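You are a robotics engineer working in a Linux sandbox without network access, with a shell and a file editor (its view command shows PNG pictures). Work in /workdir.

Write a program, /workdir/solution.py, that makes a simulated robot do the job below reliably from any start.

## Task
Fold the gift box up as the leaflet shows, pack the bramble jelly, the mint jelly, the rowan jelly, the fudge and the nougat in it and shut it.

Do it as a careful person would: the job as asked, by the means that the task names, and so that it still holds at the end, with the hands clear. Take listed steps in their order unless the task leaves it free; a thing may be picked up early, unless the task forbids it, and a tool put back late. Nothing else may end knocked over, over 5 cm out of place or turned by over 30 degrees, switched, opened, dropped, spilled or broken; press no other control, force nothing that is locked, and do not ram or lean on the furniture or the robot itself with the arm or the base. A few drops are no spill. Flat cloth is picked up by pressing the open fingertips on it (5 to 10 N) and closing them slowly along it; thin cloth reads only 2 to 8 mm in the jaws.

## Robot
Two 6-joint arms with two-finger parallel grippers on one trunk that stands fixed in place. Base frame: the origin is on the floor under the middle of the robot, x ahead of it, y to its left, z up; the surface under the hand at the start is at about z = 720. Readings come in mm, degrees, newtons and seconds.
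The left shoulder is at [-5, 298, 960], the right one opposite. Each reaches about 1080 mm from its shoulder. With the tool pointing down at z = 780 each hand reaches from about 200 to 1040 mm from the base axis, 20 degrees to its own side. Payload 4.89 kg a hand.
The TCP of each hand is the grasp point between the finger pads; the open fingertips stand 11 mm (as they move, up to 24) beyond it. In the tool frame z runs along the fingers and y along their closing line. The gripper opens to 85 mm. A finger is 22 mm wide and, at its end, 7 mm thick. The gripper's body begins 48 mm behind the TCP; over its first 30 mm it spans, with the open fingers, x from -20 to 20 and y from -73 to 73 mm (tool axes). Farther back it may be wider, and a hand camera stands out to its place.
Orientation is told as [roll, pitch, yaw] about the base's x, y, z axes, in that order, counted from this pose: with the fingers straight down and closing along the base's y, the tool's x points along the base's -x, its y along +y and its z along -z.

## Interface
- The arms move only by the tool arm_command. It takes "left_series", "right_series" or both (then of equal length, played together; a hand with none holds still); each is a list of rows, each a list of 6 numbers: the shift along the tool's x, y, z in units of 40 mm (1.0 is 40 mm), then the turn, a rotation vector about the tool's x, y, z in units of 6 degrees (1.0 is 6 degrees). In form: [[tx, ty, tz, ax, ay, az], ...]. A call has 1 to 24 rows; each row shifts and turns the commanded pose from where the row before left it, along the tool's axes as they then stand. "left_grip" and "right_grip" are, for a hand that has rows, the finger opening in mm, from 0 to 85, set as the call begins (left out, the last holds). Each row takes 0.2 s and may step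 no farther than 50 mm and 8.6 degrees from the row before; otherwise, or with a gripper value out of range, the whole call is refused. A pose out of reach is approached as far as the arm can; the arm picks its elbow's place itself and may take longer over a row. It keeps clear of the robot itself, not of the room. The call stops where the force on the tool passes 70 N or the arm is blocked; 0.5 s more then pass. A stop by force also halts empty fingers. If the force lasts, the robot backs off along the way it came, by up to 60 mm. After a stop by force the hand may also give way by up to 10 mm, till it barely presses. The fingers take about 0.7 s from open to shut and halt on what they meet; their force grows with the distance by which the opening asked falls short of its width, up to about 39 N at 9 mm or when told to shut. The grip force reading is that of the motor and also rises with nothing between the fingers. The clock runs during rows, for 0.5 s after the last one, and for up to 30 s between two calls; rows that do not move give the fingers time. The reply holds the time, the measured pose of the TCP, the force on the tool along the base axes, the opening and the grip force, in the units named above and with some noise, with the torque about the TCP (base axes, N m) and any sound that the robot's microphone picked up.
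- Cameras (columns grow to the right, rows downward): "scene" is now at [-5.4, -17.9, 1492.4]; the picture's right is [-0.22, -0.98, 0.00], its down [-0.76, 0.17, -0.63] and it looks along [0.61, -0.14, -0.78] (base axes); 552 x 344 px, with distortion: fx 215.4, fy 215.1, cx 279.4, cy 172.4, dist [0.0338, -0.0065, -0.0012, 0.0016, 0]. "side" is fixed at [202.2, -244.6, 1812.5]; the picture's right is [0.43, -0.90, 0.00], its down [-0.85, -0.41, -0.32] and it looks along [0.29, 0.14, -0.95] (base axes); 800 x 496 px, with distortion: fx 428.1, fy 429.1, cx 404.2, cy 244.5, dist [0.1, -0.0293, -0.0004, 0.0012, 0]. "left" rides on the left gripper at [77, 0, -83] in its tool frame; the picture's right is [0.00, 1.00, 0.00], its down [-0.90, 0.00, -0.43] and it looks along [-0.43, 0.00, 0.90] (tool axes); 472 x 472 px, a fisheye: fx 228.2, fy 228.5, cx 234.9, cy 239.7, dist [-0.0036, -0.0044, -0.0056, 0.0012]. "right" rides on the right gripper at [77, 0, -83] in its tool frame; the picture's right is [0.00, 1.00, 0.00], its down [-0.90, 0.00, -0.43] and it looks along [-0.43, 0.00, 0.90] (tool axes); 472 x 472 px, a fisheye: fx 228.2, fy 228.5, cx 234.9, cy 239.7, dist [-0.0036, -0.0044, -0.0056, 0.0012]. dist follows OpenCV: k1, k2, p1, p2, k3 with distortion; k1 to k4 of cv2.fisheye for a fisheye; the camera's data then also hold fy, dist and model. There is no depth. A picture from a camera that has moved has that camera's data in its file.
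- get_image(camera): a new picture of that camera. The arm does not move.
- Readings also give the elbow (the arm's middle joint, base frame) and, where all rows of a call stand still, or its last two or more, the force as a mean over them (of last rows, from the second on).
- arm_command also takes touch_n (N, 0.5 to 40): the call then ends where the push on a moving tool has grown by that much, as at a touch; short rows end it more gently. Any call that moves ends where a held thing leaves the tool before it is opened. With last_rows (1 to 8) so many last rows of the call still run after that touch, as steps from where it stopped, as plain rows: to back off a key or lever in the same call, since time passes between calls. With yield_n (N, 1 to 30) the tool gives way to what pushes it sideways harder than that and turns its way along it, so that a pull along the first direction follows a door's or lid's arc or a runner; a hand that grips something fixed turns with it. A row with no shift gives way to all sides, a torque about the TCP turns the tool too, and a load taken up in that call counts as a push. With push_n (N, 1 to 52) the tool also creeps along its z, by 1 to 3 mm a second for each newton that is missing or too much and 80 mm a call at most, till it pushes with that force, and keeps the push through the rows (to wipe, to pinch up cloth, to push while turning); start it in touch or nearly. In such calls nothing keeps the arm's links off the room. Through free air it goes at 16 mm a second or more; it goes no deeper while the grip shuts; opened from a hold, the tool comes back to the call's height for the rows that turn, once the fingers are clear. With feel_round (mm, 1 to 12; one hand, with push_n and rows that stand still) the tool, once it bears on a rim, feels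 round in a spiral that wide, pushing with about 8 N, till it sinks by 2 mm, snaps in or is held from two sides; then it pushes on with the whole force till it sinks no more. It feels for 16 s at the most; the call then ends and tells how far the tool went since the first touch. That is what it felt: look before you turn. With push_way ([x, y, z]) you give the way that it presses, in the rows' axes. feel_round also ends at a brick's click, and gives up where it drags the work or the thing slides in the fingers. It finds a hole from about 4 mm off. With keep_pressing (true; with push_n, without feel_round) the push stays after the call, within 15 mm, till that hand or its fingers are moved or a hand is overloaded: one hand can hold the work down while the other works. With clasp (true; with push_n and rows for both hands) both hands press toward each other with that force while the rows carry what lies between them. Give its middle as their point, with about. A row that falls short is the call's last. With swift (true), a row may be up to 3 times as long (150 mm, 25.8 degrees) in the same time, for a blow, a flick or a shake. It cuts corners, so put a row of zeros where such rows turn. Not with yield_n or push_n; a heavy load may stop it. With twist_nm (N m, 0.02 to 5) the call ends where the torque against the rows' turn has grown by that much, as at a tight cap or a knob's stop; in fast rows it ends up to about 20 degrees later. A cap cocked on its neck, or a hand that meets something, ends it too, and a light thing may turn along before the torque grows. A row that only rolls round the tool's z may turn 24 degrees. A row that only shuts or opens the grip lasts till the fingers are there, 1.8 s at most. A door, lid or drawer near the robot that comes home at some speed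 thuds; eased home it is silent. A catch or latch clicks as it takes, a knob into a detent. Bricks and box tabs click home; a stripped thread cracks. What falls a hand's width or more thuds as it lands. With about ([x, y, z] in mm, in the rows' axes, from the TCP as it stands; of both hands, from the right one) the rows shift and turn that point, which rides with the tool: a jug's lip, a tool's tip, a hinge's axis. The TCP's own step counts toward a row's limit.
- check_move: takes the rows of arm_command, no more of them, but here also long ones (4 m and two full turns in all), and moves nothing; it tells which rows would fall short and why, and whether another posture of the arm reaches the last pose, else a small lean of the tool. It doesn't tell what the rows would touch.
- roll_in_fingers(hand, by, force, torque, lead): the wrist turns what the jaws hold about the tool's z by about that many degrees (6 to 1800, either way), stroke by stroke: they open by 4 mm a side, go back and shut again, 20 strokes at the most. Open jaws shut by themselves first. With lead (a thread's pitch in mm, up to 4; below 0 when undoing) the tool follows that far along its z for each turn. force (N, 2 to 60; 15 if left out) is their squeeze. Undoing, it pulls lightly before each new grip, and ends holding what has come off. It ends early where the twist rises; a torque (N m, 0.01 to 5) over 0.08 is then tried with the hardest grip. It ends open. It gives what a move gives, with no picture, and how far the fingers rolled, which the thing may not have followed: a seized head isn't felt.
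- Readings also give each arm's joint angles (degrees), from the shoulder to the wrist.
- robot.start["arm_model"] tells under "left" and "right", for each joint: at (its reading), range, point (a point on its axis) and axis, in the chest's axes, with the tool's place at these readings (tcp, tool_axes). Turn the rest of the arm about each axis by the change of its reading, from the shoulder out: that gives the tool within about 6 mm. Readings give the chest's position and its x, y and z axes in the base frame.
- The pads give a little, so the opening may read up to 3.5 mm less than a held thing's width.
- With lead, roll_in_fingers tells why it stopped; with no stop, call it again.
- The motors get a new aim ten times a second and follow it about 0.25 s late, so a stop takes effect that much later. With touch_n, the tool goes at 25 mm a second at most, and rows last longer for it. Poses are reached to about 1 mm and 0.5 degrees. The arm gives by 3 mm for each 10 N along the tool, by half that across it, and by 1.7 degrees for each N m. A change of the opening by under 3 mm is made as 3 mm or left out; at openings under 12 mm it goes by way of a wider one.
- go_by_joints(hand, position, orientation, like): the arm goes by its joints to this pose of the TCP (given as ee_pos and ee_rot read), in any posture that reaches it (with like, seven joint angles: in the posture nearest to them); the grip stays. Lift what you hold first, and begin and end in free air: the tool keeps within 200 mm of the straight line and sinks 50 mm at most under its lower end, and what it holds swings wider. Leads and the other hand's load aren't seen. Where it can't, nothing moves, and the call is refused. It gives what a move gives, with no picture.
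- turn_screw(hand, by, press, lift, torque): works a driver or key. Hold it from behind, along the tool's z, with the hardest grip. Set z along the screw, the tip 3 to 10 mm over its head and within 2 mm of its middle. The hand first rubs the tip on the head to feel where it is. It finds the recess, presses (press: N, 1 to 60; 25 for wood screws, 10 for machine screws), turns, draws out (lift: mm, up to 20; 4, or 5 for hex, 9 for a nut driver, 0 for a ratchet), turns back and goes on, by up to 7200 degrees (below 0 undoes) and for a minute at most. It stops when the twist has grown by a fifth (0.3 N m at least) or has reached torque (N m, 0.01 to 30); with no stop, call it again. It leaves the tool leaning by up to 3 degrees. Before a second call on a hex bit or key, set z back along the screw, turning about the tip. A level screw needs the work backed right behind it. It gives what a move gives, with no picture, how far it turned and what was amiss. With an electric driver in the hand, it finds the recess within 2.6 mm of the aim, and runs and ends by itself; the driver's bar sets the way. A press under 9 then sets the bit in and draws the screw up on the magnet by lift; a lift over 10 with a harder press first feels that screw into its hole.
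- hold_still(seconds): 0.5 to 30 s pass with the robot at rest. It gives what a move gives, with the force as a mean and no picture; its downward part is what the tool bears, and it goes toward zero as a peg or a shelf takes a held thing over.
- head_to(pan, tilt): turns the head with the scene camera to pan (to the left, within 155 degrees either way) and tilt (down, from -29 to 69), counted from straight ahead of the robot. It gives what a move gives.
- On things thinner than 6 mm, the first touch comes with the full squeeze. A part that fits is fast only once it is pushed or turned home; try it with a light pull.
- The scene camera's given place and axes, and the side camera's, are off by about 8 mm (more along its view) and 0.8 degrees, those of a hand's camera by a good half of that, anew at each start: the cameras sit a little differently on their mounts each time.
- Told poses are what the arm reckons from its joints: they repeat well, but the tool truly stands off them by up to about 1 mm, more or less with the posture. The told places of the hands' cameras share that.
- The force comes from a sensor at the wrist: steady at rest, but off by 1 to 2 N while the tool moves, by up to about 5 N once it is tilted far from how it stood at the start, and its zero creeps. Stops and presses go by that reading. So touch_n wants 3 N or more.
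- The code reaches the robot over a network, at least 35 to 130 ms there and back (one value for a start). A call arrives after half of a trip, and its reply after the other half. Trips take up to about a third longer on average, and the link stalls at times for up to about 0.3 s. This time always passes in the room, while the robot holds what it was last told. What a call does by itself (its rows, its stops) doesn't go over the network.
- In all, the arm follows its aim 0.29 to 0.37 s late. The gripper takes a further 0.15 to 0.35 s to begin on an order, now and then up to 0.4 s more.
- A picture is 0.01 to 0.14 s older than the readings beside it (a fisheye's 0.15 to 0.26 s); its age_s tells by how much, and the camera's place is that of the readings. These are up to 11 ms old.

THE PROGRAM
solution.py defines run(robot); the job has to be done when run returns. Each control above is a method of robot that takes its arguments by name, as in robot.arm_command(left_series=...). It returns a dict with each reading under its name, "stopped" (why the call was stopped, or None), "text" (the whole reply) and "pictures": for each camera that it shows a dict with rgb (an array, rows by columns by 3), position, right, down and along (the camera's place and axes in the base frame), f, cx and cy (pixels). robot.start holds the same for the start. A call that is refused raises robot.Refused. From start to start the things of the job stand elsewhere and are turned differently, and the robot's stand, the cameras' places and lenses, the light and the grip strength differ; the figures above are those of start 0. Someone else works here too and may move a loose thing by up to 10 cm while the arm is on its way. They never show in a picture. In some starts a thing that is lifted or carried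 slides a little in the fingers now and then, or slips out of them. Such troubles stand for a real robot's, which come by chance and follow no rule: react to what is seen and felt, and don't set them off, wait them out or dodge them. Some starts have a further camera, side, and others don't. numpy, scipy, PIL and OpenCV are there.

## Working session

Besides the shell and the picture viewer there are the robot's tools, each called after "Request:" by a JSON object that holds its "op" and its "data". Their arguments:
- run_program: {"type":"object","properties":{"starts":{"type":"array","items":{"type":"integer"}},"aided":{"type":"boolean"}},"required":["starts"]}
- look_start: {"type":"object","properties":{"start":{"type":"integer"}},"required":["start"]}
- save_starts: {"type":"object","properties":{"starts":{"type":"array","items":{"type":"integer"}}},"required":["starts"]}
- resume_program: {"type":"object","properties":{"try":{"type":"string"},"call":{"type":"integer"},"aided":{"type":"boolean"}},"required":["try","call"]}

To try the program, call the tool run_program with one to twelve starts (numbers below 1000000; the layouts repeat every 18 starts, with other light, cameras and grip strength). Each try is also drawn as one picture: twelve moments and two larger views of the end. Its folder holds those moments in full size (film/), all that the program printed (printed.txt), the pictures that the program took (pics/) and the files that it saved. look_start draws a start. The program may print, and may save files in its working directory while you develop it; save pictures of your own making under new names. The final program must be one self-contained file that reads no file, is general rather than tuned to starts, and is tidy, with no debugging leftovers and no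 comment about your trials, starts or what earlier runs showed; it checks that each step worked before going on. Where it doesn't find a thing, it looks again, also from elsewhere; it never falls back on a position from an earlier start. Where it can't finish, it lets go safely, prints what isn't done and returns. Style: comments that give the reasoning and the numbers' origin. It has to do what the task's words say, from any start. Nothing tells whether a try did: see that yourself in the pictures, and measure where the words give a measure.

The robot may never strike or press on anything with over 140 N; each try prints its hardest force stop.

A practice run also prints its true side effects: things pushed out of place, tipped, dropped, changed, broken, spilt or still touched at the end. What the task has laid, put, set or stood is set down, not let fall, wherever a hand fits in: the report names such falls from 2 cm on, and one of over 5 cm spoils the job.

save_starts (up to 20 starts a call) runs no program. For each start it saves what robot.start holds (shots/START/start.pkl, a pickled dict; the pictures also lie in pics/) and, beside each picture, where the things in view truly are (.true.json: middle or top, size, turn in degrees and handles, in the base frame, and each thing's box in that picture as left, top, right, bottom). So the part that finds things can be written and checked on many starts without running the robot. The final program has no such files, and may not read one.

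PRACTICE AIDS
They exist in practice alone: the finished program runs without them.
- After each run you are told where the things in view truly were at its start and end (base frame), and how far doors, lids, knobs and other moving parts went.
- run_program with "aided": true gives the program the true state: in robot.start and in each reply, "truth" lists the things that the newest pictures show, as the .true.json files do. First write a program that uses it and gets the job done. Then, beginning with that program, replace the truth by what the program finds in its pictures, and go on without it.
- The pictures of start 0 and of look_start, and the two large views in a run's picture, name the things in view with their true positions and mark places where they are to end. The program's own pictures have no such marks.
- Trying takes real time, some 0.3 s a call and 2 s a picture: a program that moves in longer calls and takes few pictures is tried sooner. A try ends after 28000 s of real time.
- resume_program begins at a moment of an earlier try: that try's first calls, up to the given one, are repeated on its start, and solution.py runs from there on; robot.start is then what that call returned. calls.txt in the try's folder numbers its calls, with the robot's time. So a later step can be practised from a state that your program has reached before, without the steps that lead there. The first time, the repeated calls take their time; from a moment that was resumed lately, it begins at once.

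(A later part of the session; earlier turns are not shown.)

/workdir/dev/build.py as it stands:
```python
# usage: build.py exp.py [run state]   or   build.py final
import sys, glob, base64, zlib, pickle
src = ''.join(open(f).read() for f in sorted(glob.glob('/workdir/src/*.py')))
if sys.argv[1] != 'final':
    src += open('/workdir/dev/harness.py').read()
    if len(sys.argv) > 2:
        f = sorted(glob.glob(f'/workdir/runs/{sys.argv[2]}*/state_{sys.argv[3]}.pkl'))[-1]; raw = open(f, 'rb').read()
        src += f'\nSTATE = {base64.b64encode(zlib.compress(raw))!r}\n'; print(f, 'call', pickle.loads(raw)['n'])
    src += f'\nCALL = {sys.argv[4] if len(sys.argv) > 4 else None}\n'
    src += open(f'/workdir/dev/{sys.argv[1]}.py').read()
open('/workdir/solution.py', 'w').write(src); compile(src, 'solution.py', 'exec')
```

View /workdir/pics/a.png

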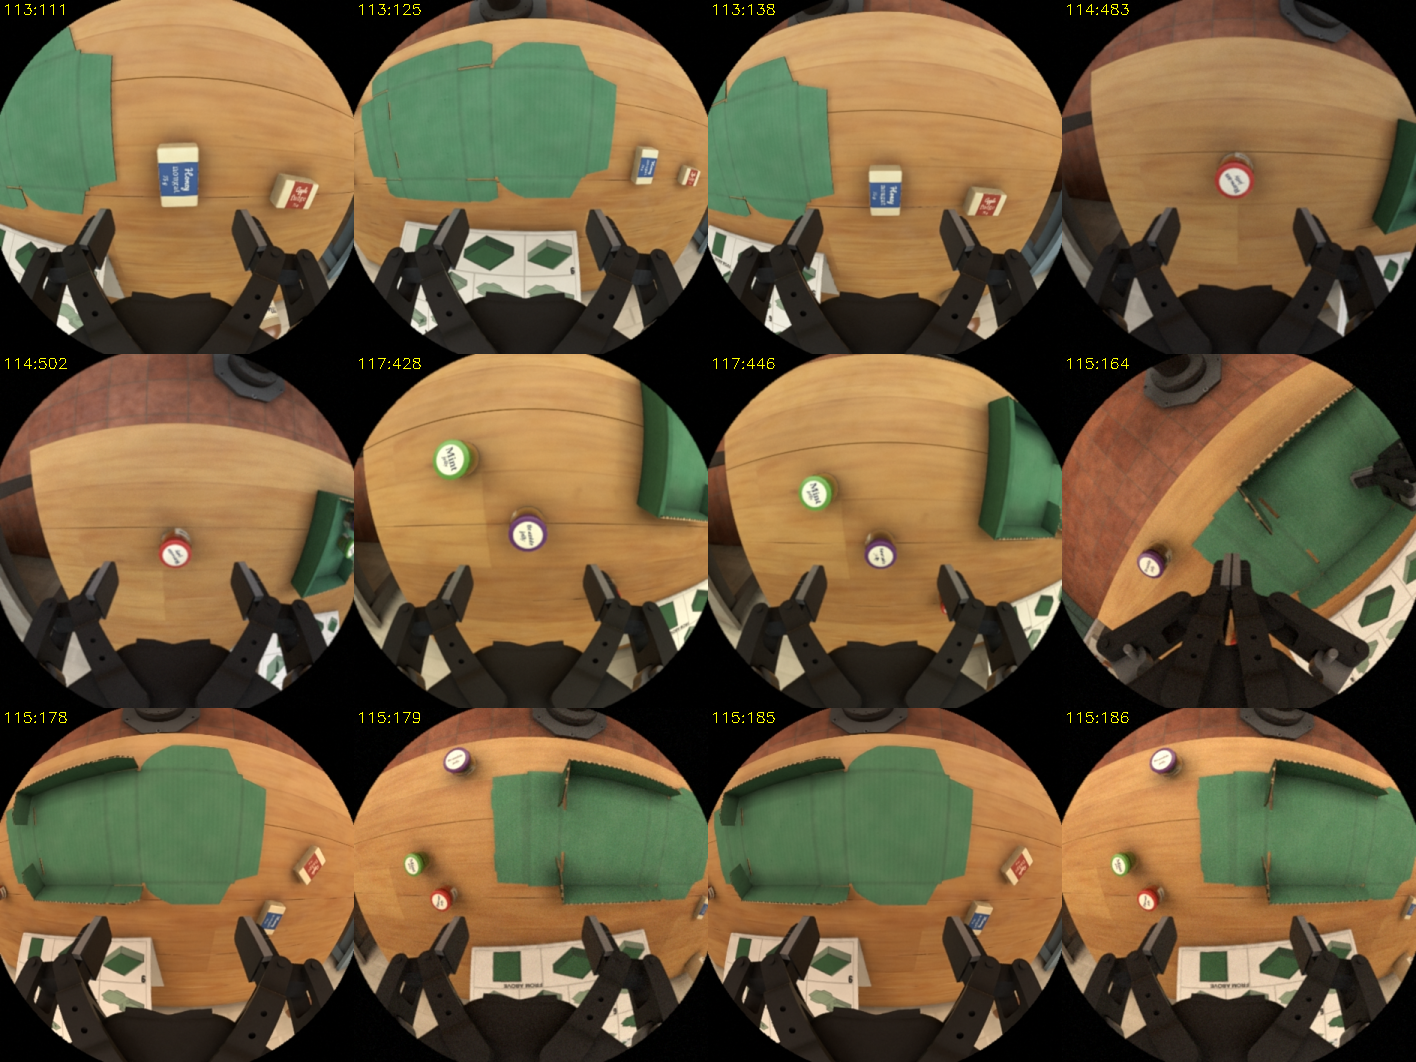

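```bash
cd /workdir && python3 dev/build.py final && python3 dev/unused.py; awk 'length > 120 {print FILENAME": "FNR}' solution.py; cp -r src dev/src_062; cp solution.py dev/solution_062.py
```

```text
unused def run
```

Request:
{"op": "run_program", "data": {"starts": [116,217,234,248,276,270,286,231,247,202], "aided": false}}

```text
start 116: the program ran to its end; ended at 1029 s after 543 calls; force stops 0; side effects: none; picture: runs/067_start116/film.png
truly, at the start (base frame, mm): gift box middle [681.0, -118.0, 721.0], turned 4.0 degrees; bramble jelly middle [603.0, -516.0, 741.0], turned 145.0 degrees; gift box inside top [681.0, -117.0, 723.0], turned 4.0 degrees; mint jelly middle [887.0, -340.0, 741.0], turned -55.0 degrees; rowan jelly middle [692.0, -399.0, 741.0], turned -157.0 degrees; fudge middle [920.0, 265.0, 732.0], turned -22.0 degrees; nougat middle [756.0, 344.0, 732.0], turned 180.0 degrees; gift box left lid wing middle [555.0, 97.0, 721.0], turned to 0.0 degrees (shut 90.0, open 0.0); gift box lid middle [667.0, 100.0, 721.0], turned to 0.0 degrees (shut 90.0, open 0.0); gift box lid flap middle [661.0, 203.0, 721.0], turned to 0.0 degrees (shut 90.0, open 0.0); gift box left back ear middle [552.0, -14.0, 721.0], turned to 0.0 degrees (shut 90.0, open 0.0); gift box inner wall middle [691.0, -288.0, 721.0], turned to -0.0 degrees (shut 90.0, open 0.0); gift box left front ear middle [566.0, -238.0, 721.0], turned to -0.0 degrees (shut 90.0, open 0.0); gift box wall top middle [690.0, -259.0, 721.0], turned to -0.0 degrees (shut 90.0, open 0.0); gift box back wall middle [674.0, -6.0, 721.0], turned to -0.0 degrees (shut 90.0, open 0.0); gift box front wall middle [688.0, -230.0, 721.0], turned to -0.0 degrees (shut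 90.0, open 0.0)
truly, at the end (base frame, mm): gift box middle [708.0, -129.0, 721.0], turned -1.0 degrees; bramble jelly middle [652.0, -92.0, 744.0], turned 144.0 degrees; gift box inside top [708.0, -127.0, 723.0], turned -1.0 degrees; mint jelly middle [709.0, -92.0, 744.0], turned -56.0 degrees; rowan jelly middle [766.0, -94.0, 744.0], turned -158.0 degrees; fudge middle [674.0, -161.0, 735.0], turned -91.0 degrees; nougat middle [740.0, -158.0, 735.0], turned -92.0 degrees; gift box left front ear middle [639.0, -211.0, 747.0], turned to 89.6 degrees (shut 90.0, open 0.0); gift box wall top middle [706.0, -213.0, 772.0], turned to 92.6 degrees (shut 90.0, open 0.0); gift box left lid wing middle [616.0, -124.0, 753.0], turned to 91.9 degrees (shut 90.0, open 0.0); gift box left side middle [611.0, -127.0, 747.0], turned to 89.6 degrees (shut 90.0, open 0.0); gift box lid flap middle [706.0, -204.0, 753.0], turned to 87.7 degrees (shut 90.0, open 0.0); gift box right back ear middle [777.0, -47.0, 747.0], turned to 89.4 degrees (shut 90.0, open 0.0); gift box back wall middle [709.0, -41.0, 747.0], turned to 87.5 degrees (shut 90.0, open 0.0); gift box front wall middle [706.0, -216.0, 747.0], turned to 89.5 degrees (shut 90.0, open 0.0); gift box inner wall middle [706.0, -209.0, 747.0], turned to 86.6 degrees (shut 90.0, open 0.0)
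truly, parts that move: gift box left lid wing turns from 90 (shut) to 0 (open) degrees: 0 at the start, 0 to 154.7 on the way, 91.9 at the end; gift box lid turns from 90 (shut) to 0 (open) degrees: 0 at the start, -1.7 to 92 on the way, 91.9 at the end; gift box lid flap turns from 90 (shut) to 0 (open) degrees: 0 at the start, 0 to 136.3 on the way, 87.7 at the end; gift box left back ear turns from 90 (shut) to 0 (open) degrees: 0 at the start, -2 to 149.5 on the way, 88.6 at the end; gift box inner wall turns from 90 (shut) to 0 (open) degrees: -0 at the start, -0 to 108.8 on the way, 86.6 at the end; gift box left front ear turns from 90 (shut) to 0 (open) degrees: -0 at the start, -2 to 138.6 on the way, 89.6 at the end; gift box wall top turns from 90 (shut) to 0 (open) degrees: -0 at the start, -0 to 96.4 on the way, 92.6 at the end; gift box back wall turns from 90 (shut) to 0 (open) degrees: -0 at the start, -0.1 to 87.5 on the way, 87.5 at the end
Trying to fold up the lid's wings and flap: the left wing does not stay folded.
The box is folded, packed and shut.

start 217: the program ran to its end; ended at 1026 s after 567 calls; force stops 0; side effects: none; picture: runs/067_start217/film.png
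truly, at the start (base frame, mm): gift box middle [795.0, -129.0, 721.0], turned -173.0 degrees; bramble jelly middle [562.0, -370.0, 741.0], turned 142.0 degrees; gift box inside top [796.0, -131.0, 723.0], turned -173.0 degrees; mint jelly middle [577.0, -502.0, 741.0], turned -63.0 degrees; rowan jelly middle [699.0, -539.0, 741.0], turned 79.0 degrees; fudge middle [791.0, 159.0, 732.0], turned 4.0 degrees; nougat middle [629.0, 180.0, 732.0], turned 96.0 degrees; gift box right lid wing middle [710.0, -363.0, 721.0], turned to 0.0 degrees (shut 90.0, open 0.0); gift box right back ear middle [687.0, -254.0, 721.0], turned to 0.0 degrees (shut 90.0, open 0.0); gift box right front ear middle [661.0, -32.0, 721.0], turned to -0.0 degrees (shut 90.0, open 0.0); gift box right side middle [674.0, -143.0, 721.0], turned to 0.0 degrees (shut 90.0, open 0.0); gift box inner wall middle [776.0, 39.0, 721.0], turned to -0.0 degrees (shut 90.0, open 0.0); gift box wall top middle [779.0, 11.0, 721.0], turned to -0.0 degrees (shut 90.0, open 0.0); gift box front wall middle [783.0, -18.0, 721.0], turned to -0.0 degrees (shut 90.0, open 0.0); gift box lid middle [820.0, -347.0, 721.0], turned to 0.0 degrees (shut 90.0, open 0.0); gift box back wall middle [808.0, -241.0, 721.0], turned to -0.0 degrees (shut 90.0, open 0.0)
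truly, at the end (base frame, mm): gift box middle [714.0, 56.0, 721.0], turned -179.0 degrees; bramble jelly middle [659.0, 19.0, 744.0], turned 143.0 degrees; gift box inside top [714.0, 55.0, 723.0], turned -179.0 degrees; mint jelly middle [716.0, 20.0, 744.0], turned -63.0 degrees; rowan jelly middle [772.0, 21.0, 744.0], turned 79.0 degrees; fudge middle [681.0, 90.0, 735.0], turned 91.0 degrees; nougat middle [744.0, 81.0, 735.0], turned 91.0 degrees; gift box right front ear middle [646.0, 139.0, 747.0], turned to 89.6 degrees (shut 90.0, open 0.0); gift box wall top middle [713.0, 140.0, 772.0], turned to 93.9 degrees (shut 90.0, open 0.0); gift box right lid wing middle [622.0, 52.0, 753.0], turned to 90.9 degrees (shut 90.0, open 0.0); gift box right side middle [617.0, 55.0, 747.0], turned to 89.8 degrees (shut 90.0, open 0.0); gift box left back ear middle [783.0, -27.0, 747.0], turned to 89.4 degrees (shut 90.0, open 0.0); gift box lid flap middle [713.0, 131.0, 752.0], turned to 87.5 degrees (shut 90.0, open 0.0); gift box back wall middle [715.0, -31.0, 747.0], turned to 87.5 degrees (shut 90.0, open 0.0); gift box front wall middle [713.0, 143.0, 747.0], turned to 89.5 degrees (shut 90.0, open 0.0); gift box inner wall middle [713.0, 136.0, 747.0], turned to 85.3 degrees (shut 90.0, open 0.0)
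truly, parts that move: gift box right lid wing turns from 90 (shut) to 0 (open) degrees: 0 at the start, 0 to 153.2 on the way, 90.9 at the end; gift box right back ear turns from 90 (shut) to 0 (open) degrees: 0 at the start, -2.7 to 150.8 on the way, 89.3 at the end; gift box right front ear turns from 90 (shut) to 0 (open) degrees: -0 at the start, -2.7 to 143.3 on the way, 89.6 at the end; gift box right side turns from 90 (shut) to 0 (open) degrees: 0 at the start, 0 to 135.8 on the way, 89.8 at the end; gift box inner wall turns from 90 (shut) to 0 (open) degrees: -0 at the start, -0 to 108.5 on the way, 85.3 at the end; gift box wall top turns from 90 (shut) to 0 (open) degrees: -0 at the start, -0 to 96.7 on the way, 93.9 at the end; gift box front wall turns from 90 (shut) to 0 (open) degrees: -0 at the start, -0 to 96.7 on the way, 89.5 at the end; gift box lid turns from 90 (shut) to 0 (open) degrees: 0 at the start, -1.8 to 92.3 on the way, 92.2 at the end
The box is folded, packed and shut.

start 234: the program ran to its end; ended at 986 s after 542 calls; force stops 0; side effects: none; picture: runs/067_start234/film.png
truly, at the start (base frame, mm): gift box middle [659.0, -186.0, 721.0], turned -24.0 degrees; bramble jelly middle [562.0, -589.0, 741.0], turned -60.0 degrees; gift box inside top [660.0, -184.0, 723.0], turned -24.0 degrees; mint jelly middle [779.0, -501.0, 741.0], turned -50.0 degrees; rowan jelly middle [479.0, -495.0, 741.0], turned 26.0 degrees; fudge middle [589.0, 305.0, 732.0], turned -144.0 degrees; nougat middle [477.0, 268.0, 732.0], turned 178.0 degrees; gift box inner wall middle [591.0, -341.0, 721.0], turned to -0.0 degrees (shut 90.0, open 0.0); gift box wall top middle [602.0, -315.0, 721.0], turned to -0.0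 degrees (shut 90.0, open 0.0); gift box front wall middle [614.0, -289.0, 721.0], turned to -0.0 degrees (shut 90.0, open 0.0); gift box left front ear middle [502.0, -240.0, 721.0], turned to -0.0 degrees (shut 90.0, open 0.0); gift box left lid wing middle [647.0, 63.0, 721.0], turned to 0.0 degrees (shut 90.0, open 0.0); gift box left back ear middle [593.0, -34.0, 721.0], turned to 0.0 degrees (shut 90.0, open 0.0); gift box right front ear middle [726.0, -338.0, 721.0], turned to -0.0 degrees (shut 90.0, open 0.0); gift box lid middle [748.0, 15.0, 721.0], turned to 0.0 degrees (shut 90.0, open 0.0); gift box left side middle [548.0, -137.0, 721.0], turned to 0.0 degrees (shut 90.0, open 0.0)
truly, at the end (base frame, mm): gift box middle [657.0, -161.0, 721.0], turned -1.0 degrees; gift box inside top [657.0, -159.0, 723.0], turned -1.0 degrees; mint jelly middle [659.0, -125.0, 744.0], turned -50.0 degrees; rowan jelly middle [718.0, -126.0, 744.0], turned 25.0 degrees; fudge middle [624.0, -188.0, 735.0], turned -91.0 degrees; nougat middle [689.0, -191.0, 735.0], turned -91.0 degrees; gift box left front ear middle [588.0, -243.0, 747.0], turned to 89.6 degrees (shut 90.0, open 0.0); gift box wall top middle [656.0, -244.0, 772.0], turned to 93.3 degrees (shut 90.0, open 0.0); gift box left side middle [561.0, -159.0, 747.0], turned to 89.8 degrees (shut 90.0, open 0.0); gift box left lid wing middle [565.0, -155.0, 750.0], turned to 89.9 degrees (shut 90.0, open 0.0); gift box right back ear middle [727.0, -79.0, 747.0], turned to 89.5 degrees (shut 90.0, open 0.0); gift box back wall middle [659.0, -73.0, 747.0], turned to 87.6 degrees (shut 90.0, open 0.0); gift box front wall middle [656.0, -248.0, 747.0], turned to 89.5 degrees (shut 90.0, open 0.0);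 gift box inner wall middle [656.0, -241.0, 747.0], turned to 85.9 degrees (shut 90.0, open 0.0); gift box lid flap middle [656.0, -236.0, 746.0], turned to 85.5 degrees (shut 90.0, open 0.0); gift box lid middle [657.0, -154.0, 770.0], turned to 94.3 degrees (shut 90.0, open 0.0)
truly, parts that move: gift box inner wall turns from 90 (shut) to 0 (open) degrees: -0 at the start, -0 to 109 on the way, 85.9 at the end; gift box wall top turns from 90 (shut) to 0 (open) degrees: -0 at the start, -0 to 97 on the way, 93.3 at the end; gift box front wall turns from 90 (shut) to 0 (open) degrees: -0 at the start, -0 to 96.1 on the way, 89.5 at the end; gift box left front ear turns from 90 (shut) to 0 (open) degrees: -0 at the start, -3.5 to 137.5 on the way, 89.6 at the end; gift box left lid wing turns from 90 (shut) to 0 (open) degrees: 0 at the start, 0 to 153.9 on the way, 89.9 at the end; gift box left back ear turns from 90 (shut) to 0 (open) degrees: 0 at the start, -3.5 to 148.5 on the way, 88.1 at the end; gift box right front ear turns from 90 (shut) to 0 (open) degrees: -0 at the start, -0.9 to 137.8 on the way, 89.6 at the end; gift box lid turns from 90 (shut) to 0 (open) degrees: 0 at the start, -2.3 to 94.6 on the way, 94.3 at the end
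Trying to shut the lid: the lid met something.
The box is folded, packed and shut.

start 248: the program ran to its end; ended at 1036 s after 568 calls; force stops 0; side effects: none; picture: runs/067_start248/film.png
truly, at the start (base frame, mm): gift box middle [723.0, -99.0, 721.0], turned 17.0 degrees; bramble jelly middle [765.0, -501.0, 741.0], turned 167.0 degrees; gift box inside top [723.0, -97.0, 723.0], turned 17.0 degrees; mint jelly middle [804.0, -330.0, 741.0], turned 76.0 degrees; rowan jelly middle [877.0, -355.0, 741.0], turned 131.0 degrees; fudge middle [665.0, 337.0, 732.0], turned -45.0 degrees; nougat middle [984.0, 330.0, 732.0], turned 18.0 degrees; gift box lid flap middle [629.0, 208.0, 721.0], turned to 0.0 degrees (shut 90.0, open 0.0); gift box left front ear middle [640.0, -242.0, 721.0], turned to -0.0 degrees (shut 90.0, open 0.0); gift box right lid wing middle [765.0, 147.0, 721.0], turned to 0.0 degrees (shut 90.0, open 0.0); gift box lid middle [659.0, 111.0, 721.0], turned to -0.0 degrees (shut 90.0, open 0.0); gift box left side middle [607.0, -135.0, 721.0], turned to 0.0 degrees (shut 90.0, open 0.0); gift box wall top middle [765.0, -234.0, 721.0], turned to -0.0 degrees (shut 90.0, open 0.0); gift box inner wall middle [773.0, -261.0, 721.0], turned to -0.0 degrees (shut 90.0, open 0.0); gift box front wall middle [756.0, -206.0, 721.0], turned to -0.0 degrees (shut 90.0, open 0.0); gift box right back ear middle [807.0, 44.0, 721.0], turned to 0.0 degrees (shut 90.0, open 0.0)
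truly, at the end (base frame, mm): gift box middle [733.0, -115.0, 721.0], turned 2.0 degrees; bramble jelly middle [675.0, -81.0, 744.0], turned 168.0 degrees; gift box inside top [733.0, -113.0, 723.0], turned 2.0 degrees; mint jelly middle [734.0, -77.0, 744.0], turned 76.0 degrees; rowan jelly middle [789.0, -75.0, 744.0], turned 134.0 degrees; fudge middle [702.0, -145.0, 735.0], turned -88.0 degrees; nougat middle [767.0, -141.0, 735.0], turned 92.0 degrees; gift box left front ear middle [668.0, -200.0, 747.0], turned to 89.6 degrees (shut 90.0, open 0.0); gift box wall top middle [735.0, -198.0, 772.0], turned to 92.9 degrees (shut 90.0, open 0.0); gift box left lid wing middle [641.0, -114.0, 753.0], turned to 92.1 degrees (shut 90.0, open 0.0); gift box left side middle [636.0, -117.0, 747.0], turned to 89.6 degrees (shut 90.0, open 0.0); gift box lid flap middle [735.0, -190.0, 753.0], turned to 87.6 degrees (shut 90.0, open 0.0); gift box right back ear middle [799.0, -30.0, 747.0], turned to 89.4 degrees (shut 90.0, open 0.0); gift box front wall middle [735.0, -202.0, 747.0], turned to 89.5 degrees (shut 90.0, open 0.0); gift box back wall middle [730.0, -27.0, 747.0], turned to 87.5 degrees (shut 90.0, open 0.0); gift box inner wall middle [735.0, -194.0, 747.0], turned to 86.3 degrees (shut 90.0, open 0.0)
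truly, parts that move: gift box lid flap turns from 90 (shut) to 0 (open) degrees: 0 at the start, 0 to 135.6 on the way, 87.6 at the end; gift box left front ear turns from 90 (shut) to 0 (open) degrees: -0 at the start, -5.5 to 139 on the way, 89.6 at the end; gift box right lid wing turns from 90 (shut) to 0 (open) degrees: 0 at the start, 0 to 151.7 on the way, 90 at the end; gift box lid turns from 90 (shut) to 0 (open) degrees: -0 at the start, -1.8 to 92.1 on the way, 92 at the end; gift box left side turns from 90 (shut) to 0 (open) degrees: 0 at the start, 0 to 137.2 on the way, 89.6 at the end; gift box wall top turns from 90 (shut) to 0 (open) degrees: -0 at the start, -0 to 96.7 on the way, 92.9 at the end; gift box inner wall turns from 90 (shut) to 0 (open) degrees: -0 at the start, -0 to 109.8 on the way, 86.3 at the end; gift box front wall turns from 90 (shut) to 0 (open) degrees: -0 at the start, -0 to 95.7 on the way, 89.5 at the end
The box is folded, packed and shut.

start 276: the program ran to its end; ended at 1057 s after 590 calls; force stops 0; side effects: none; picture: runs/067_start276/film.png
truly, at the start (base frame, mm): gift box middle [799.0, -60.0, 721.0], turned -8.0 degrees; bramble jelly middle [639.0, -256.0, 741.0], turned 76.0 degrees; gift box inside top [800.0, -58.0, 723.0], turned -8.0 degrees; mint jelly middle [701.0, -352.0, 741.0], turned -115.0 degrees; rowan jelly middle [740.0, -453.0, 741.0], turned -149.0 degrees; fudge middle [775.0, 403.0, 732.0], turned -109.0 degrees; nougat middle [899.0, 429.0, 732.0], turned 29.0 degrees; gift box left lid wing middle [721.0, 177.0, 721.0], turned to 0.0 degrees (shut 90.0, open 0.0); gift box left back ear middle [695.0, 68.0, 721.0], turned to 0.0 degrees (shut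 90.0, open 0.0); gift box lid middle [832.0, 157.0, 721.0], turned to 0.0 degrees (shut 90.0, open 0.0); gift box lid flap middle [847.0, 258.0, 721.0], turned to 0.0 degrees (shut 90.0, open 0.0); gift box left front ear middle [662.0, -153.0, 721.0], turned to -0.0 degrees (shut 90.0, open 0.0); gift box back wall middle [816.0, 51.0, 721.0], turned to -0.0 degrees (shut 90.0, open 0.0); gift box left side middle [678.0, -42.0, 721.0], turned to 0.0 degrees (shut 90.0, open 0.0); gift box inner wall middle [774.0, -228.0, 721.0], turned to -0.0 degrees (shut 90.0, open 0.0); gift box wall top middle [779.0, -200.0, 721.0], turned to -0.0 degrees (shut 90.0, open 0.0)
truly, at the end (base frame, mm): gift box middle [738.0, -103.0, 721.0], turned -1.0 degrees; bramble jelly middle [684.0, -65.0, 744.0], turned 74.0 degrees; gift box inside top [738.0, -101.0, 723.0], turned -1.0 degrees; mint jelly middle [741.0, -64.0, 744.0], turned -116.0 degrees; rowan jelly middle [799.0, -65.0, 744.0], turned -145.0 degrees; nougat middle [770.0, -130.0, 735.0], turned 88.0 degrees; gift box left front ear middle [669.0, -185.0, 747.0], turned to 89.6 degrees (shut 90.0, open 0.0); gift box wall top middle [737.0, -186.0, 772.0], turned to 92.2 degrees (shut 90.0, open 0.0); gift box left lid wing middle [647.0, -97.0, 753.0], turned to 92.2 degrees (shut 90.0, open 0.0); gift box left side middle [641.0, -101.0, 747.0], turned to 89.5 degrees (shut 90.0, open 0.0); gift box lid flap middle [737.0, -178.0, 753.0], turned to 87.7 degrees (shut 90.0, open 0.0); gift box right back ear middle [808.0, -20.0, 747.0], turned to 89.4 degrees (shut 90.0, open 0.0); gift box front wall middle [737.0, -189.0, 747.0], turned to 89.4 degrees (shut 90.0, open 0.0); gift box inner wall middle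 [737.0, -182.0, 747.0], turned to 87.0 degrees (shut 90.0, open 0.0); gift box back wall middle [740.0, -15.0, 747.0], turned to 87.5 degrees (shut 90.0, open 0.0); gift box lid middle [738.0, -95.0, 773.0], turned to 92.0 degrees (shut 90.0, open 0.0)
truly, parts that move: gift box left lid wing turns from 90 (shut) to 0 (open) degrees: 0 at the start, 0 to 155.2 on the way, 92.2 at the end; gift box left back ear turns from 90 (shut) to 0 (open) degrees: 0 at the start, -3.1 to 144.6 on the way, 85.5 at the end; gift box lid turns from 90 (shut) to 0 (open) degrees: 0 at the start, -1.7 to 92 on the way, 92 at the end; gift box lid flap turns from 90 (shut) to 0 (open) degrees: 0 at the start, 0 to 135.6 on the way, 87.7 at the end; gift box left front ear turns from 90 (shut) to 0 (open) degrees: -0 at the start, -3.1 to 141.2 on the way, 89.6 at the end; gift box back wall turns from 90 (shut) to 0 (open) degrees: -0 at the start, -0.1 to 87.5 on the way, 87.5 at the end; gift box left side turns from 90 (shut) to 0 (open) degrees: 0 at the start, 0 to 136 on the way, 89.5 at the end; gift box inner wall turns from 90 (shut) to 0 (open) degrees: -0 at the start, -0 to 109.3 on the way, 87 at the end
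Trying to pack the bramble jelly: the bramble jelly is not in the fingers.
The box is folded, packed and shut.

start 270: the program ran to its end; ended at 930 s after 519 calls; force stops 0; side effects: none; picture: runs/067_start270/film.png
truly, at the start (base frame, mm): gift box middle [659.0, -186.0, 721.0], turned -24.0 degrees; bramble jelly middle [562.0, -589.0, 741.0], turned -60.0 degrees; gift box inside top [660.0, -184.0, 723.0], turned -24.0 degrees; mint jelly middle [779.0, -501.0, 741.0], turned -50.0 degrees; rowan jelly middle [479.0, -495.0, 741.0], turned 26.0 degrees; fudge middle [589.0, 305.0, 732.0], turned -144.0 degrees; nougat middle [477.0, 268.0, 732.0], turned 178.0 degrees; gift box inner wall middle [591.0, -341.0, 721.0], turned to -0.0 degrees (shut 90.0, open 0.0); gift box wall top middle [602.0, -315.0, 721.0], turned to -0.0 degrees (shut 90.0, open 0.0); gift box right front ear middle [726.0, -338.0, 721.0], turned to -0.0 degrees (shut 90.0, open 0.0); gift box left back ear middle [593.0, -34.0, 721.0], turned to 0.0 degrees (shut 90.0, open 0.0); gift box left lid wing middle [647.0, 63.0, 721.0], turned to 0.0 degrees (shut 90.0, open 0.0); gift box front wall middle [614.0, -289.0, 721.0], turned to -0.0 degrees (shut 90.0, open 0.0); gift box left side middle [548.0, -137.0, 721.0], turned to 0.0 degrees (shut 90.0, open 0.0); gift box lid middle [748.0, 15.0, 721.0], turned to 0.0 degrees (shut 90.0, open 0.0); gift box back wall middle [705.0, -83.0, 721.0], turned to -0.0 degrees (shut 90.0, open 0.0)
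truly, at the end (base frame, mm): gift box middle [658.0, -160.0, 721.0], turned -2.0 degrees; bramble jelly middle [604.0, -122.0, 744.0], turned -61.0 degrees; gift box inside top [658.0, -159.0, 723.0], turned -2.0 degrees; mint jelly middle [662.0, -123.0, 744.0], turned -51.0 degrees; rowan jelly middle [719.0, -125.0, 744.0], turned 24.0 degrees; fudge middle [625.0, -188.0, 735.0], turned -91.0 degrees; nougat middle [690.0, -194.0, 735.0], turned -93.0 degrees; gift box left front ear middle [588.0, -242.0, 747.0], turned to 89.6 degrees (shut 90.0, open 0.0); gift box wall top middle [656.0, -244.0, 772.0], turned to 91.8 degrees (shut 90.0, open 0.0); gift box left lid wing middle [567.0, -154.0, 753.0], turned to 91.8 degrees (shut 90.0, open 0.0); gift box left side middle [561.0, -158.0, 747.0], turned to 89.5 degrees (shut 90.0, open 0.0); gift box lid flap middle [656.0, -236.0, 753.0], turned to 87.7 degrees (shut 90.0, open 0.0); gift box right back ear middle [728.0, -79.0, 747.0], turned to 89.4 degrees (shut 90.0, open 0.0); gift box back wall middle [660.0, -73.0, 747.0], turned to 87.5 degrees (shut 90.0, open 0.0); gift box front wall middle [656.0, -247.0, 747.0], turned to 89.4 degrees (shut 90.0, open 0.0); gift box inner wall middle [656.0, -240.0, 747.0], turned to 87.4 degrees (shut 90.0, open 0.0)
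truly, parts that move: gift box inner wall turns from 90 (shut) to 0 (open) degrees: -0 at the start, -0 to 109.2 on the way, 87.4 at the end; gift box wall top turns from 90 (shut) to 0 (open) degrees: -0 at the start, -0 to 93.8 on the way, 91.8 at the end; gift box right front ear turns from 90 (shut) to 0 (open) degrees: -0 at the start, -1.3 to 138.2 on the way, 89.6 at the end; gift box left back ear turns from 90 (shut) to 0 (open) degrees: 0 at the start, -1.9 to 149 on the way, 87.9 at the end; gift box left lid wing turns from 90 (shut) to 0 (open) degrees: 0 at the start, 0 to 154.6 on the way, 91.8 at the end; gift box front wall turns from 90 (shut) to 0 (open) degrees: -0 at the start, -0 to 96.2 on the way, 89.4 at the end; gift box left side turns from 90 (shut) to 0 (open) degrees: 0 at the start, 0 to 135.3 on the way, 89.5 at the end; gift box lid turns from 90 (shut) to 0 (open) degrees: 0 at the start, -2.1 to 92 on the way, 91.9 at the end
The box is folded, packed and shut.

start 286: the program ran to its end; ended at 982 s after 545 calls; force stops 0; side effects: none; picture: runs/067_start286/film.png
truly, at the start (base frame, mm): gift box middle [675.0, 70.0, 721.0], turned -175.0 degrees; bramble jelly middle [528.0, -218.0, 741.0], turned 165.0 degrees; gift box inside top [675.0, 68.0, 723.0], turned -175.0 degrees; mint jelly middle [620.0, -542.0, 741.0], turned 85.0 degrees; rowan jelly middle [684.0, -491.0, 741.0], turned 85.0 degrees; fudge middle [635.0, 408.0, 732.0], turned -141.0 degrees; nougat middle [532.0, 277.0, 732.0], turned 47.0 degrees; gift box inner wall middle [659.0, 239.0, 721.0], turned to -0.0 degrees (shut 90.0, open 0.0); gift box wall top middle [662.0, 210.0, 721.0], turned to -0.0 degrees (shut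 90.0, open 0.0); gift box front wall middle [665.0, 182.0, 721.0], turned to -0.0 degrees (shut 90.0, open 0.0); gift box right front ear middle [543.0, 170.0, 721.0], turned to -0.0 degrees (shut 90.0, open 0.0); gift box left front ear middle [786.0, 193.0, 721.0], turned to -0.0 degrees (shut 90.0, open 0.0); gift box right side middle [554.0, 58.0, 721.0], turned to 0.0 degrees (shut 90.0, open 0.0); gift box left side middle [797.0, 81.0, 721.0], turned to 0.0 degrees (shut 90.0, open 0.0); gift box lid flap middle [705.0, -251.0, 721.0], turned to 0.0 degrees (shut 90.0, open 0.0); gift box right lid wing middle [585.0, -162.0, 721.0], turned to 0.0 degrees (shut 90.0, open 0.0)
truly, at the end (base frame, mm): gift box middle [661.0, 75.0, 721.0], turned -178.0 degrees; bramble jelly middle [607.0, 36.0, 744.0], turned 167.0 degrees; gift box inside top [661.0, 74.0, 723.0], turned -178.0 degrees; mint jelly middle [662.0, 38.0, 744.0], turned 87.0 degrees; fudge middle [626.0, 105.0, 735.0], turned -88.0 degrees; nougat middle [692.0, 110.0, 735.0], turned 92.0 degrees; gift box right front ear middle [591.0, 156.0, 747.0], turned to 89.6 degrees (shut 90.0, open 0.0); gift box wall top middle [658.0, 159.0, 772.0], turned to 91.9 degrees (shut 90.0, open 0.0); gift box right lid wing middle [570.0, 68.0, 752.0], turned to 92.0 degrees (shut 90.0, open 0.0); gift box right side middle [564.0, 72.0, 747.0], turned to 89.5 degrees (shut 90.0, open 0.0); gift box left back ear middle [732.0, -6.0, 747.0], turned to 89.4 degrees (shut 90.0, open 0.0); gift box back wall middle [664.0, -12.0, 747.0], turned to 87.6 degrees (shut 90.0, open 0.0); gift box lid flap middle [659.0, 150.0, 749.0], turned to 86.6 degrees (shut 90.0, open 0.0); gift box front wall middle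 [658.0, 162.0, 747.0], turned to 89.4 degrees (shut 90.0, open 0.0); gift box inner wall middle [658.0, 155.0, 747.0], turned to 87.3 degrees (shut 90.0, open 0.0); gift box lid middle [661.0, 68.0, 771.0], turned to 93.2 degrees (shut 90.0, open 0.0)
truly, parts that move: gift box inner wall turns from 90 (shut) to 0 (open) degrees: -0 at the start, -0 to 108.6 on the way, 87.3 at the end; gift box wall top turns from 90 (shut) to 0 (open) degrees: -0 at the start, -0 to 96.8 on the way, 91.9 at the end; gift box front wall turns from 90 (shut) to 0 (open) degrees: -0 at the start, -0 to 95.6 on the way, 89.4 at the end; gift box right front ear turns from 90 (shut) to 0 (open) degrees: -0 at the start, -2.6 to 140 on the way, 89.6 at the end; gift box left front ear turns from 90 (shut) to 0 (open) degrees: -0 at the start, -3 to 137.3 on the way, 89.6 at the end; gift box right side turns from 90 (shut) to 0 (open) degrees: 0 at the start, 0 to 135.7 on the way, 89.5 at the end; gift box left side turns from 90 (shut) to 0 (open) degrees: 0 at the start, 0 to 135.9 on the way, 89.4 at the end; gift box lid flap turns from 90 (shut) to 0 (open) degrees: 0 at the start, 0 to 132.9 on the way, 86.6 at the end
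The box is folded, packed and shut.

start 231: the program ran to its end; ended at 1032 s after 571 calls; force stops 0; side effects: none; picture: runs/067_start231/film.png
truly, at the start (base frame, mm): gift box middle [742.0, -20.0, 721.0], turned 16.0 degrees; bramble jelly middle [941.0, -154.0, 741.0], turned 126.0 degrees; gift box inside top [742.0, -19.0, 723.0], turned 16.0 degrees; mint jelly middle [648.0, -323.0, 741.0], turned 1.0 degrees; rowan jelly middle [728.0, -438.0, 741.0], turned -111.0 degrees; fudge middle [994.0, 289.0, 732.0], turned -53.0 degrees; nougat middle [671.0, 501.0, 732.0], turned -11.0 degrees; gift box lid flap middle [656.0, 290.0, 721.0], turned to 0.0 degrees (shut 90.0, open 0.0); gift box right lid wing middle [790.0, 224.0, 721.0], turned to 0.0 degrees (shut 90.0, open 0.0); gift box lid middle [684.0, 191.0, 721.0], turned to -0.0 degrees (shut 90.0, open 0.0); gift box left front ear middle [655.0, -162.0, 721.0], turned to -0.0 degrees (shut 90.0, open 0.0); gift box left lid wing middle [575.0, 164.0, 721.0], turned to 0.0 degrees (shut 90.0, open 0.0); gift box inner wall middle [788.0, -184.0, 721.0], turned to -0.0 degrees (shut 90.0, open 0.0); gift box back wall middle [712.0, 88.0, 721.0], turned to -0.0 degrees (shut 90.0, open 0.0); gift box right back ear middle [830.0, 120.0, 721.0], turned to 0.0 degrees (shut 90.0, open 0.0); gift box wall top middle [780.0, -156.0, 721.0], turned to -0.0 degrees (shut 90.0, open 0.0)
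truly, at the end (base frame, mm): gift box middle [738.0, -101.0, 721.0], turned 1.0 degrees; bramble jelly middle [683.0, -64.0, 744.0], turned 129.0 degrees; gift box inside top [738.0, -99.0, 723.0], turned 1.0 degrees; mint jelly middle [740.0, -62.0, 744.0], turned 2.0 degrees; rowan jelly middle [797.0, -62.0, 744.0], turned -110.0 degrees; fudge middle [708.0, -131.0, 735.0], turned -89.0 degrees; nougat middle [772.0, -130.0, 735.0], turned -89.0 degrees; gift box left front ear middle [672.0, -185.0, 747.0], turned to 89.6 degrees (shut 90.0, open 0.0); gift box wall top middle [739.0, -184.0, 772.0], turned to 92.7 degrees (shut 90.0, open 0.0); gift box left lid wing middle [647.0, -98.0, 752.0], turned to 91.0 degrees (shut 90.0, open 0.0); gift box left side middle [642.0, -102.0, 747.0], turned to 89.6 degrees (shut 90.0, open 0.0); gift box lid flap middle [739.0, -176.0, 750.0], turned to 86.9 degrees (shut 90.0, open 0.0); gift box right back ear middle [805.0, -16.0, 747.0], turned to 89.4 degrees (shut 90.0, open 0.0); gift box back wall middle [737.0, -13.0, 747.0], turned to 87.5 degrees (shut 90.0, open 0.0); gift box front wall middle [739.0, -188.0, 747.0], turned to 89.5 degrees (shut 90.0, open 0.0); gift box inner wall middle [739.0, -180.0, 747.0], turned to 86.5 degrees (shut 90.0, open 0.0)
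truly, parts that move: gift box lid flap turns from 90 (shut) to 0 (open) degrees: 0 at the start, 0 to 134.7 on the way, 86.9 at the end; gift box right lid wing turns from 90 (shut) to 0 (open) degrees: 0 at the start, 0 to 152.5 on the way, 90.5 at the end; gift box lid turns from 90 (shut) to 0 (open) degrees: -0 at the start, -1.9 to 92.8 on the way, 92.8 at the end; gift box left front ear turns from 90 (shut) to 0 (open) degrees: -0 at the start, -4.3 to 140.2 on the way, 89.6 at the end; gift box left lid wing turns from 90 (shut) to 0 (open) degrees: 0 at the start, 0 to 153.2 on the way, 91 at the end; gift box inner wall turns from 90 (shut) to 0 (open) degrees: -0 at the start, -0 to 109.1 on the way, 86.5 at the end; gift box back wall turns from 90 (shut) to 0 (open) degrees: -0 at the start, -0.1 to 87.5 on the way, 87.5 at the end; gift box right back ear turns from 90 (shut) to 0 (open) degrees: 0 at the start, -2.4 to 146.7 on the way, 89.4 at the end
The box is folded, packed and shut.

start 247: the program ran to its end; ended at 961 s after 534 calls; force stops 0; side effects: none; picture: runs/067_start247/film.png
truly, at the start (base frame, mm): gift box middle [712.0, -84.0, 721.0], turned -2.0 degrees; bramble jelly middle [566.0, -392.0, 741.0], turned 47.0 degrees; gift box inside top [712.0, -83.0, 723.0], turned -2.0 degrees; mint jelly middle [852.0, -454.0, 741.0], turned -39.0 degrees; rowan jelly middle [759.0, -348.0, 741.0], turned 115.0 degrees; fudge middle [606.0, 310.0, 732.0], turned -125.0 degrees; nougat middle [900.0, 342.0, 732.0], turned 74.0 degrees; gift box left front ear middle [586.0, -193.0, 721.0], turned to -0.0 degrees (shut 90.0, open 0.0); gift box inner wall middle [706.0, -254.0, 721.0], turned to -0.0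 degrees (shut 90.0, open 0.0); gift box wall top middle [707.0, -226.0, 721.0], turned to -0.0 degrees (shut 90.0, open 0.0); gift box front wall middle [708.0, -197.0, 721.0], turned to -0.0 degrees (shut 90.0, open 0.0); gift box lid flap middle [723.0, 237.0, 721.0], turned to 0.0 degrees (shut 90.0, open 0.0); gift box left lid wing middle [608.0, 142.0, 721.0], turned to 0.0 degrees (shut 90.0, open 0.0); gift box lid middle [720.0, 135.0, 721.0], turned to 0.0 degrees (shut 90.0, open 0.0); gift box left side middle [590.0, -80.0, 721.0], turned to 0.0 degrees (shut 90.0, open 0.0); gift box left back ear middle [594.0, 31.0, 721.0], turned to 0.0 degrees (shut 90.0, open 0.0)
truly, at the end (base frame, mm): gift box middle [713.0, -77.0, 721.0], turned -3.0 degrees; bramble jelly middle [659.0, -36.0, 744.0], turned 44.0 degrees; gift box inside top [713.0, -75.0, 723.0], turned -3.0 degrees; mint jelly middle [717.0, -39.0, 744.0], turned -43.0 degrees; rowan jelly middle [774.0, -42.0, 744.0], turned 112.0 degrees; fudge middle [680.0, -102.0, 735.0], turned -93.0 degrees; nougat middle [746.0, -108.0, 735.0], turned 87.0 degrees; gift box left front ear middle [642.0, -157.0, 747.0], turned to 89.6 degrees (shut 90.0, open 0.0); gift box wall top middle [709.0, -160.0, 772.0], turned to 91.2 degrees (shut 90.0, open 0.0); gift box left lid wing middle [622.0, -69.0, 753.0], turned to 92.1 degrees (shut 90.0, open 0.0); gift box left side middle [617.0, -72.0, 747.0], turned to 89.5 degrees (shut 90.0, open 0.0); gift box lid flap middle [710.0, -152.0, 753.0], turned to 87.6 degrees (shut 90.0, open 0.0); gift box right back ear middle [785.0, 3.0, 747.0], turned to 89.4 degrees (shut 90.0, open 0.0); gift box back wall middle [717.0, 11.0, 747.0], turned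 to 87.5 degrees (shut 90.0, open 0.0); gift box front wall middle [709.0, -163.0, 747.0], turned to 89.4 degrees (shut 90.0, open 0.0); gift box inner wall middle [709.0, -156.0, 747.0], turned to 88.0 degrees (shut 90.0, open 0.0)
truly, parts that move: gift box left front ear turns from 90 (shut) to 0 (open) degrees: -0 at the start, -4.9 to 139 on the way, 89.6 at the end; gift box inner wall turns from 90 (shut) to 0 (open) degrees: -0 at the start, -0 to 109.1 on the way, 88 at the end; gift box wall top turns from 90 (shut) to 0 (open) degrees: -0 at the start, -0 to 92.3 on the way, 91.2 at the end; gift box front wall turns from 90 (shut) to 0 (open) degrees: -0 at the start, -0 to 95.2 on the way, 89.4 at the end; gift box lid flap turns from 90 (shut) to 0 (open) degrees: 0 at the start, 0 to 135 on the way, 87.6 at the end; gift box left lid wing turns from 90 (shut) to 0 (open) degrees: 0 at the start, 0 to 155 on the way, 92.1 at the end; gift box lid turns from 90 (shut) to 0 (open) degrees: 0 at the start, -1.8 to 92 on the way, 92 at the end; gift box left side turns from 90 (shut) to 0 (open) degrees: 0 at the start, 0 to 136.9 on the way, 89.5 at the end
The box is folded, packed and shut.

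start 202: the program ran to its end; ended at 1145 s after 632 calls; force stops 0; side effects: none; picture: runs/067_start202/film.png
truly, at the start (base frame, mm): gift box middle [756.0, 79.0, 721.0], turned 28.0 degrees; bramble jelly middle [683.0, -218.0, 741.0], turned 133.0 degrees; gift box inside top [755.0, 81.0, 723.0], turned 28.0 degrees; mint jelly middle [634.0, -147.0, 741.0], turned 102.0 degrees; rowan jelly middle [956.0, -177.0, 741.0], turned 61.0 degrees; fudge middle [807.0, 467.0, 732.0], turned -3.0 degrees; nougat middle [1008.0, 534.0, 732.0], turned -124.0 degrees; gift box left front ear middle [703.0, -78.0, 721.0], turned to -0.0 degrees (shut 90.0, open 0.0); gift box lid middle [652.0, 272.0, 721.0], turned to -0.0 degrees (shut 90.0, open 0.0); gift box lid flap middle [603.0, 362.0, 721.0], turned to 0.0 degrees (shut 90.0, open 0.0); gift box right lid wing middle [749.0, 328.0, 721.0], turned to 0.0 degrees (shut 90.0, open 0.0); gift box left lid wing middle [552.0, 222.0, 721.0], turned to 0.0 degrees (shut 90.0, open 0.0); gift box back wall middle [703.0, 178.0, 721.0], turned to -0.0 degrees (shut 90.0, open 0.0); gift box inner wall middle [837.0, -70.0, 721.0], turned to -0.0 degrees (shut 90.0, open 0.0); gift box wall top middle [823.0, -45.0, 721.0], turned to -0.0 degrees (shut 90.0, open 0.0); gift box right back ear middle [810.0, 236.0, 721.0], turned to 0.0 degrees (shut 90.0, open 0.0)
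truly, at the end (base frame, mm): gift box middle [740.0, -106.0, 721.0], turned 0.0 degrees; bramble jelly middle [685.0, -71.0, 744.0], turned 134.0 degrees; gift box inside top [740.0, -104.0, 723.0], turned 0.0 degrees; mint jelly middle [740.0, -70.0, 744.0], turned 104.0 degrees; rowan jelly middle [798.0, -69.0, 744.0], turned 64.0 degrees; fudge middle [710.0, -135.0, 735.0], turned 89.0 degrees; nougat middle [770.0, -134.0, 735.0], turned -89.0 degrees; gift box left front ear middle [672.0, -190.0, 747.0], turned to 89.6 degrees (shut 90.0, open 0.0); gift box wall top middle [740.0, -190.0, 772.0], turned to 92.4 degrees (shut 90.0, open 0.0); gift box left lid wing middle [648.0, -103.0, 753.0], turned to 92.3 degrees (shut 90.0, open 0.0); gift box left side middle [643.0, -106.0, 747.0], turned to 89.6 degrees (shut 90.0, open 0.0); gift box lid flap middle [740.0, -181.0, 753.0], turned to 87.6 degrees (shut 90.0, open 0.0); gift box right back ear middle [808.0, -23.0, 747.0], turned to 89.4 degrees (shut 90.0, open 0.0); gift box back wall middle [740.0, -18.0, 747.0], turned to 87.5 degrees (shut 90.0, open 0.0); gift box front wall middle [740.0, -193.0, 747.0], turned to 89.5 degrees (shut 90.0, open 0.0); gift box inner wall middle [740.0, -186.0, 747.0], turned to 86.8 degrees (shut 90.0, open 0.0)
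truly, parts that move: gift box left front ear turns from 90 (shut) to 0 (open) degrees: -0 at the start, -4.7 to 138.3 on the way, 89.6 at the end; gift box lid turns from 90 (shut) to 0 (open) degrees: -0 at the start, -2 to 92 on the way, 92 at the end; gift box lid flap turns from 90 (shut) to 0 (open) degrees: 0 at the start, 0 to 134.7 on the way, 87.6 at the end; gift box right lid wing turns from 90 (shut) to 0 (open) degrees: 0 at the start, 0 to 153.7 on the way, 91.3 at the end; gift box left lid wing turns from 90 (shut) to 0 (open) degrees: 0 at the start, 0 to 155.3 on the way, 92.3 at the end; gift box back wall turns from 90 (shut) to 0 (open) degrees: -0 at the start, -0.1 to 87.5 on the way, 87.5 at the end; gift box inner wall turns from 90 (shut) to 0 (open) degrees: -0 at the start, -0 to 108.6 on the way, 86.8 at the end; gift box wall top turns from 90 (shut) to 0 (open) degrees: -0 at the start, -0 to 96.6 on the way, 92.4 at the end
Trying to lay the blank within reach: the mint jelly is not in the fingers.
The box is folded, packed and shut.
```

```bash
cd /workdir && python3 - <<'EOF'
import cv2,glob,numpy as np,os
def fs(s): return [f for f in sorted(glob.glob(f'runs/067_start{s}/pics/*.png'), key=lambda f:int(os.path.basename(f).split('_')[0]))]
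L=[(234,f) for f in fs(234)[-11:]]+[(234,sorted(glob.glob('runs/067_start234/film/*.png'))[-1])]
ims=[]
for s,f in L:
    im=cv2.resize(cv2.imread(f),(354,354),interpolation=cv2.INTER_AREA); cv2.putText(im,f'{s}:{os.path.basename(f)[:5]}',(2,14),0,.5,(0,255,255),1); ims.append(im)
cv2.imwrite('pics/a.png',np.vstack([np.hstack(ims[i:i+4]) for i in range(0,12,4)]))
ims=[]
for s in (116,217,234,248,276,270,286,231,247,202):
    F=fs(s); f=F[-10 if s==234 else -9 if s in (217,286) else -8]
    im=cv2.resize(cv2.imread(f),(280,280),interpolation=cv2.INTER_AREA); cv2.putText(im,f'{s}:{os.path.basename(f)[:5]}',(2,14),0,.5,(0,255,255),1); ims.append(im)
cv2.imwrite('pics/b.png',np.vstack([np.hstack(ims[i:i+5]) for i in range(0,10,5)]))
EOF
tail -42 runs/067_start234/calls.txt | tr '\n' ';'
```

```text
501 905.4 s arm_command;502 908.1 s arm_command;503 910.5 s arm_command;504 911.6 s arm_command;505 913.4 s arm_command;506 916.6 s arm_command;507 917.7 s hold_still;508 917.7 s get_image;509 917.8 s get_image;510 921.8 s arm_command;511 925.1 s arm_command;512 927.2 s arm_command;513 928.2 s arm_command;514 929.2 s hold_still;515 929.3 s get_image;516 929.4 s get_image;517 932.9 s arm_command;518 938.4 s arm_command;519 940.8 s arm_command;520 941.9 s hold_still;521 942.0 s get_image;522 942.0 s get_image;523 945.1 s arm_command;524 946.2 s arm_command;525 947.4 s arm_command;526 948.9 s arm_command;527 951.8 s arm_command;528 954.7 s arm_command;529 955.9 s arm_command;530 961.4 s arm_command;531 963.2 s arm_command;532 971.7 s hold_still;533 975.0 s arm_command;534 976.4 s arm_command;535 979.7 s arm_command;536 980.7 s hold_still;537 980.8 s get_image;538 980.9 s get_image;539 982.6 s arm_command;540 983.7 s hold_still;541 983.8 s get_image;542 986.2 s arm_command;
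```

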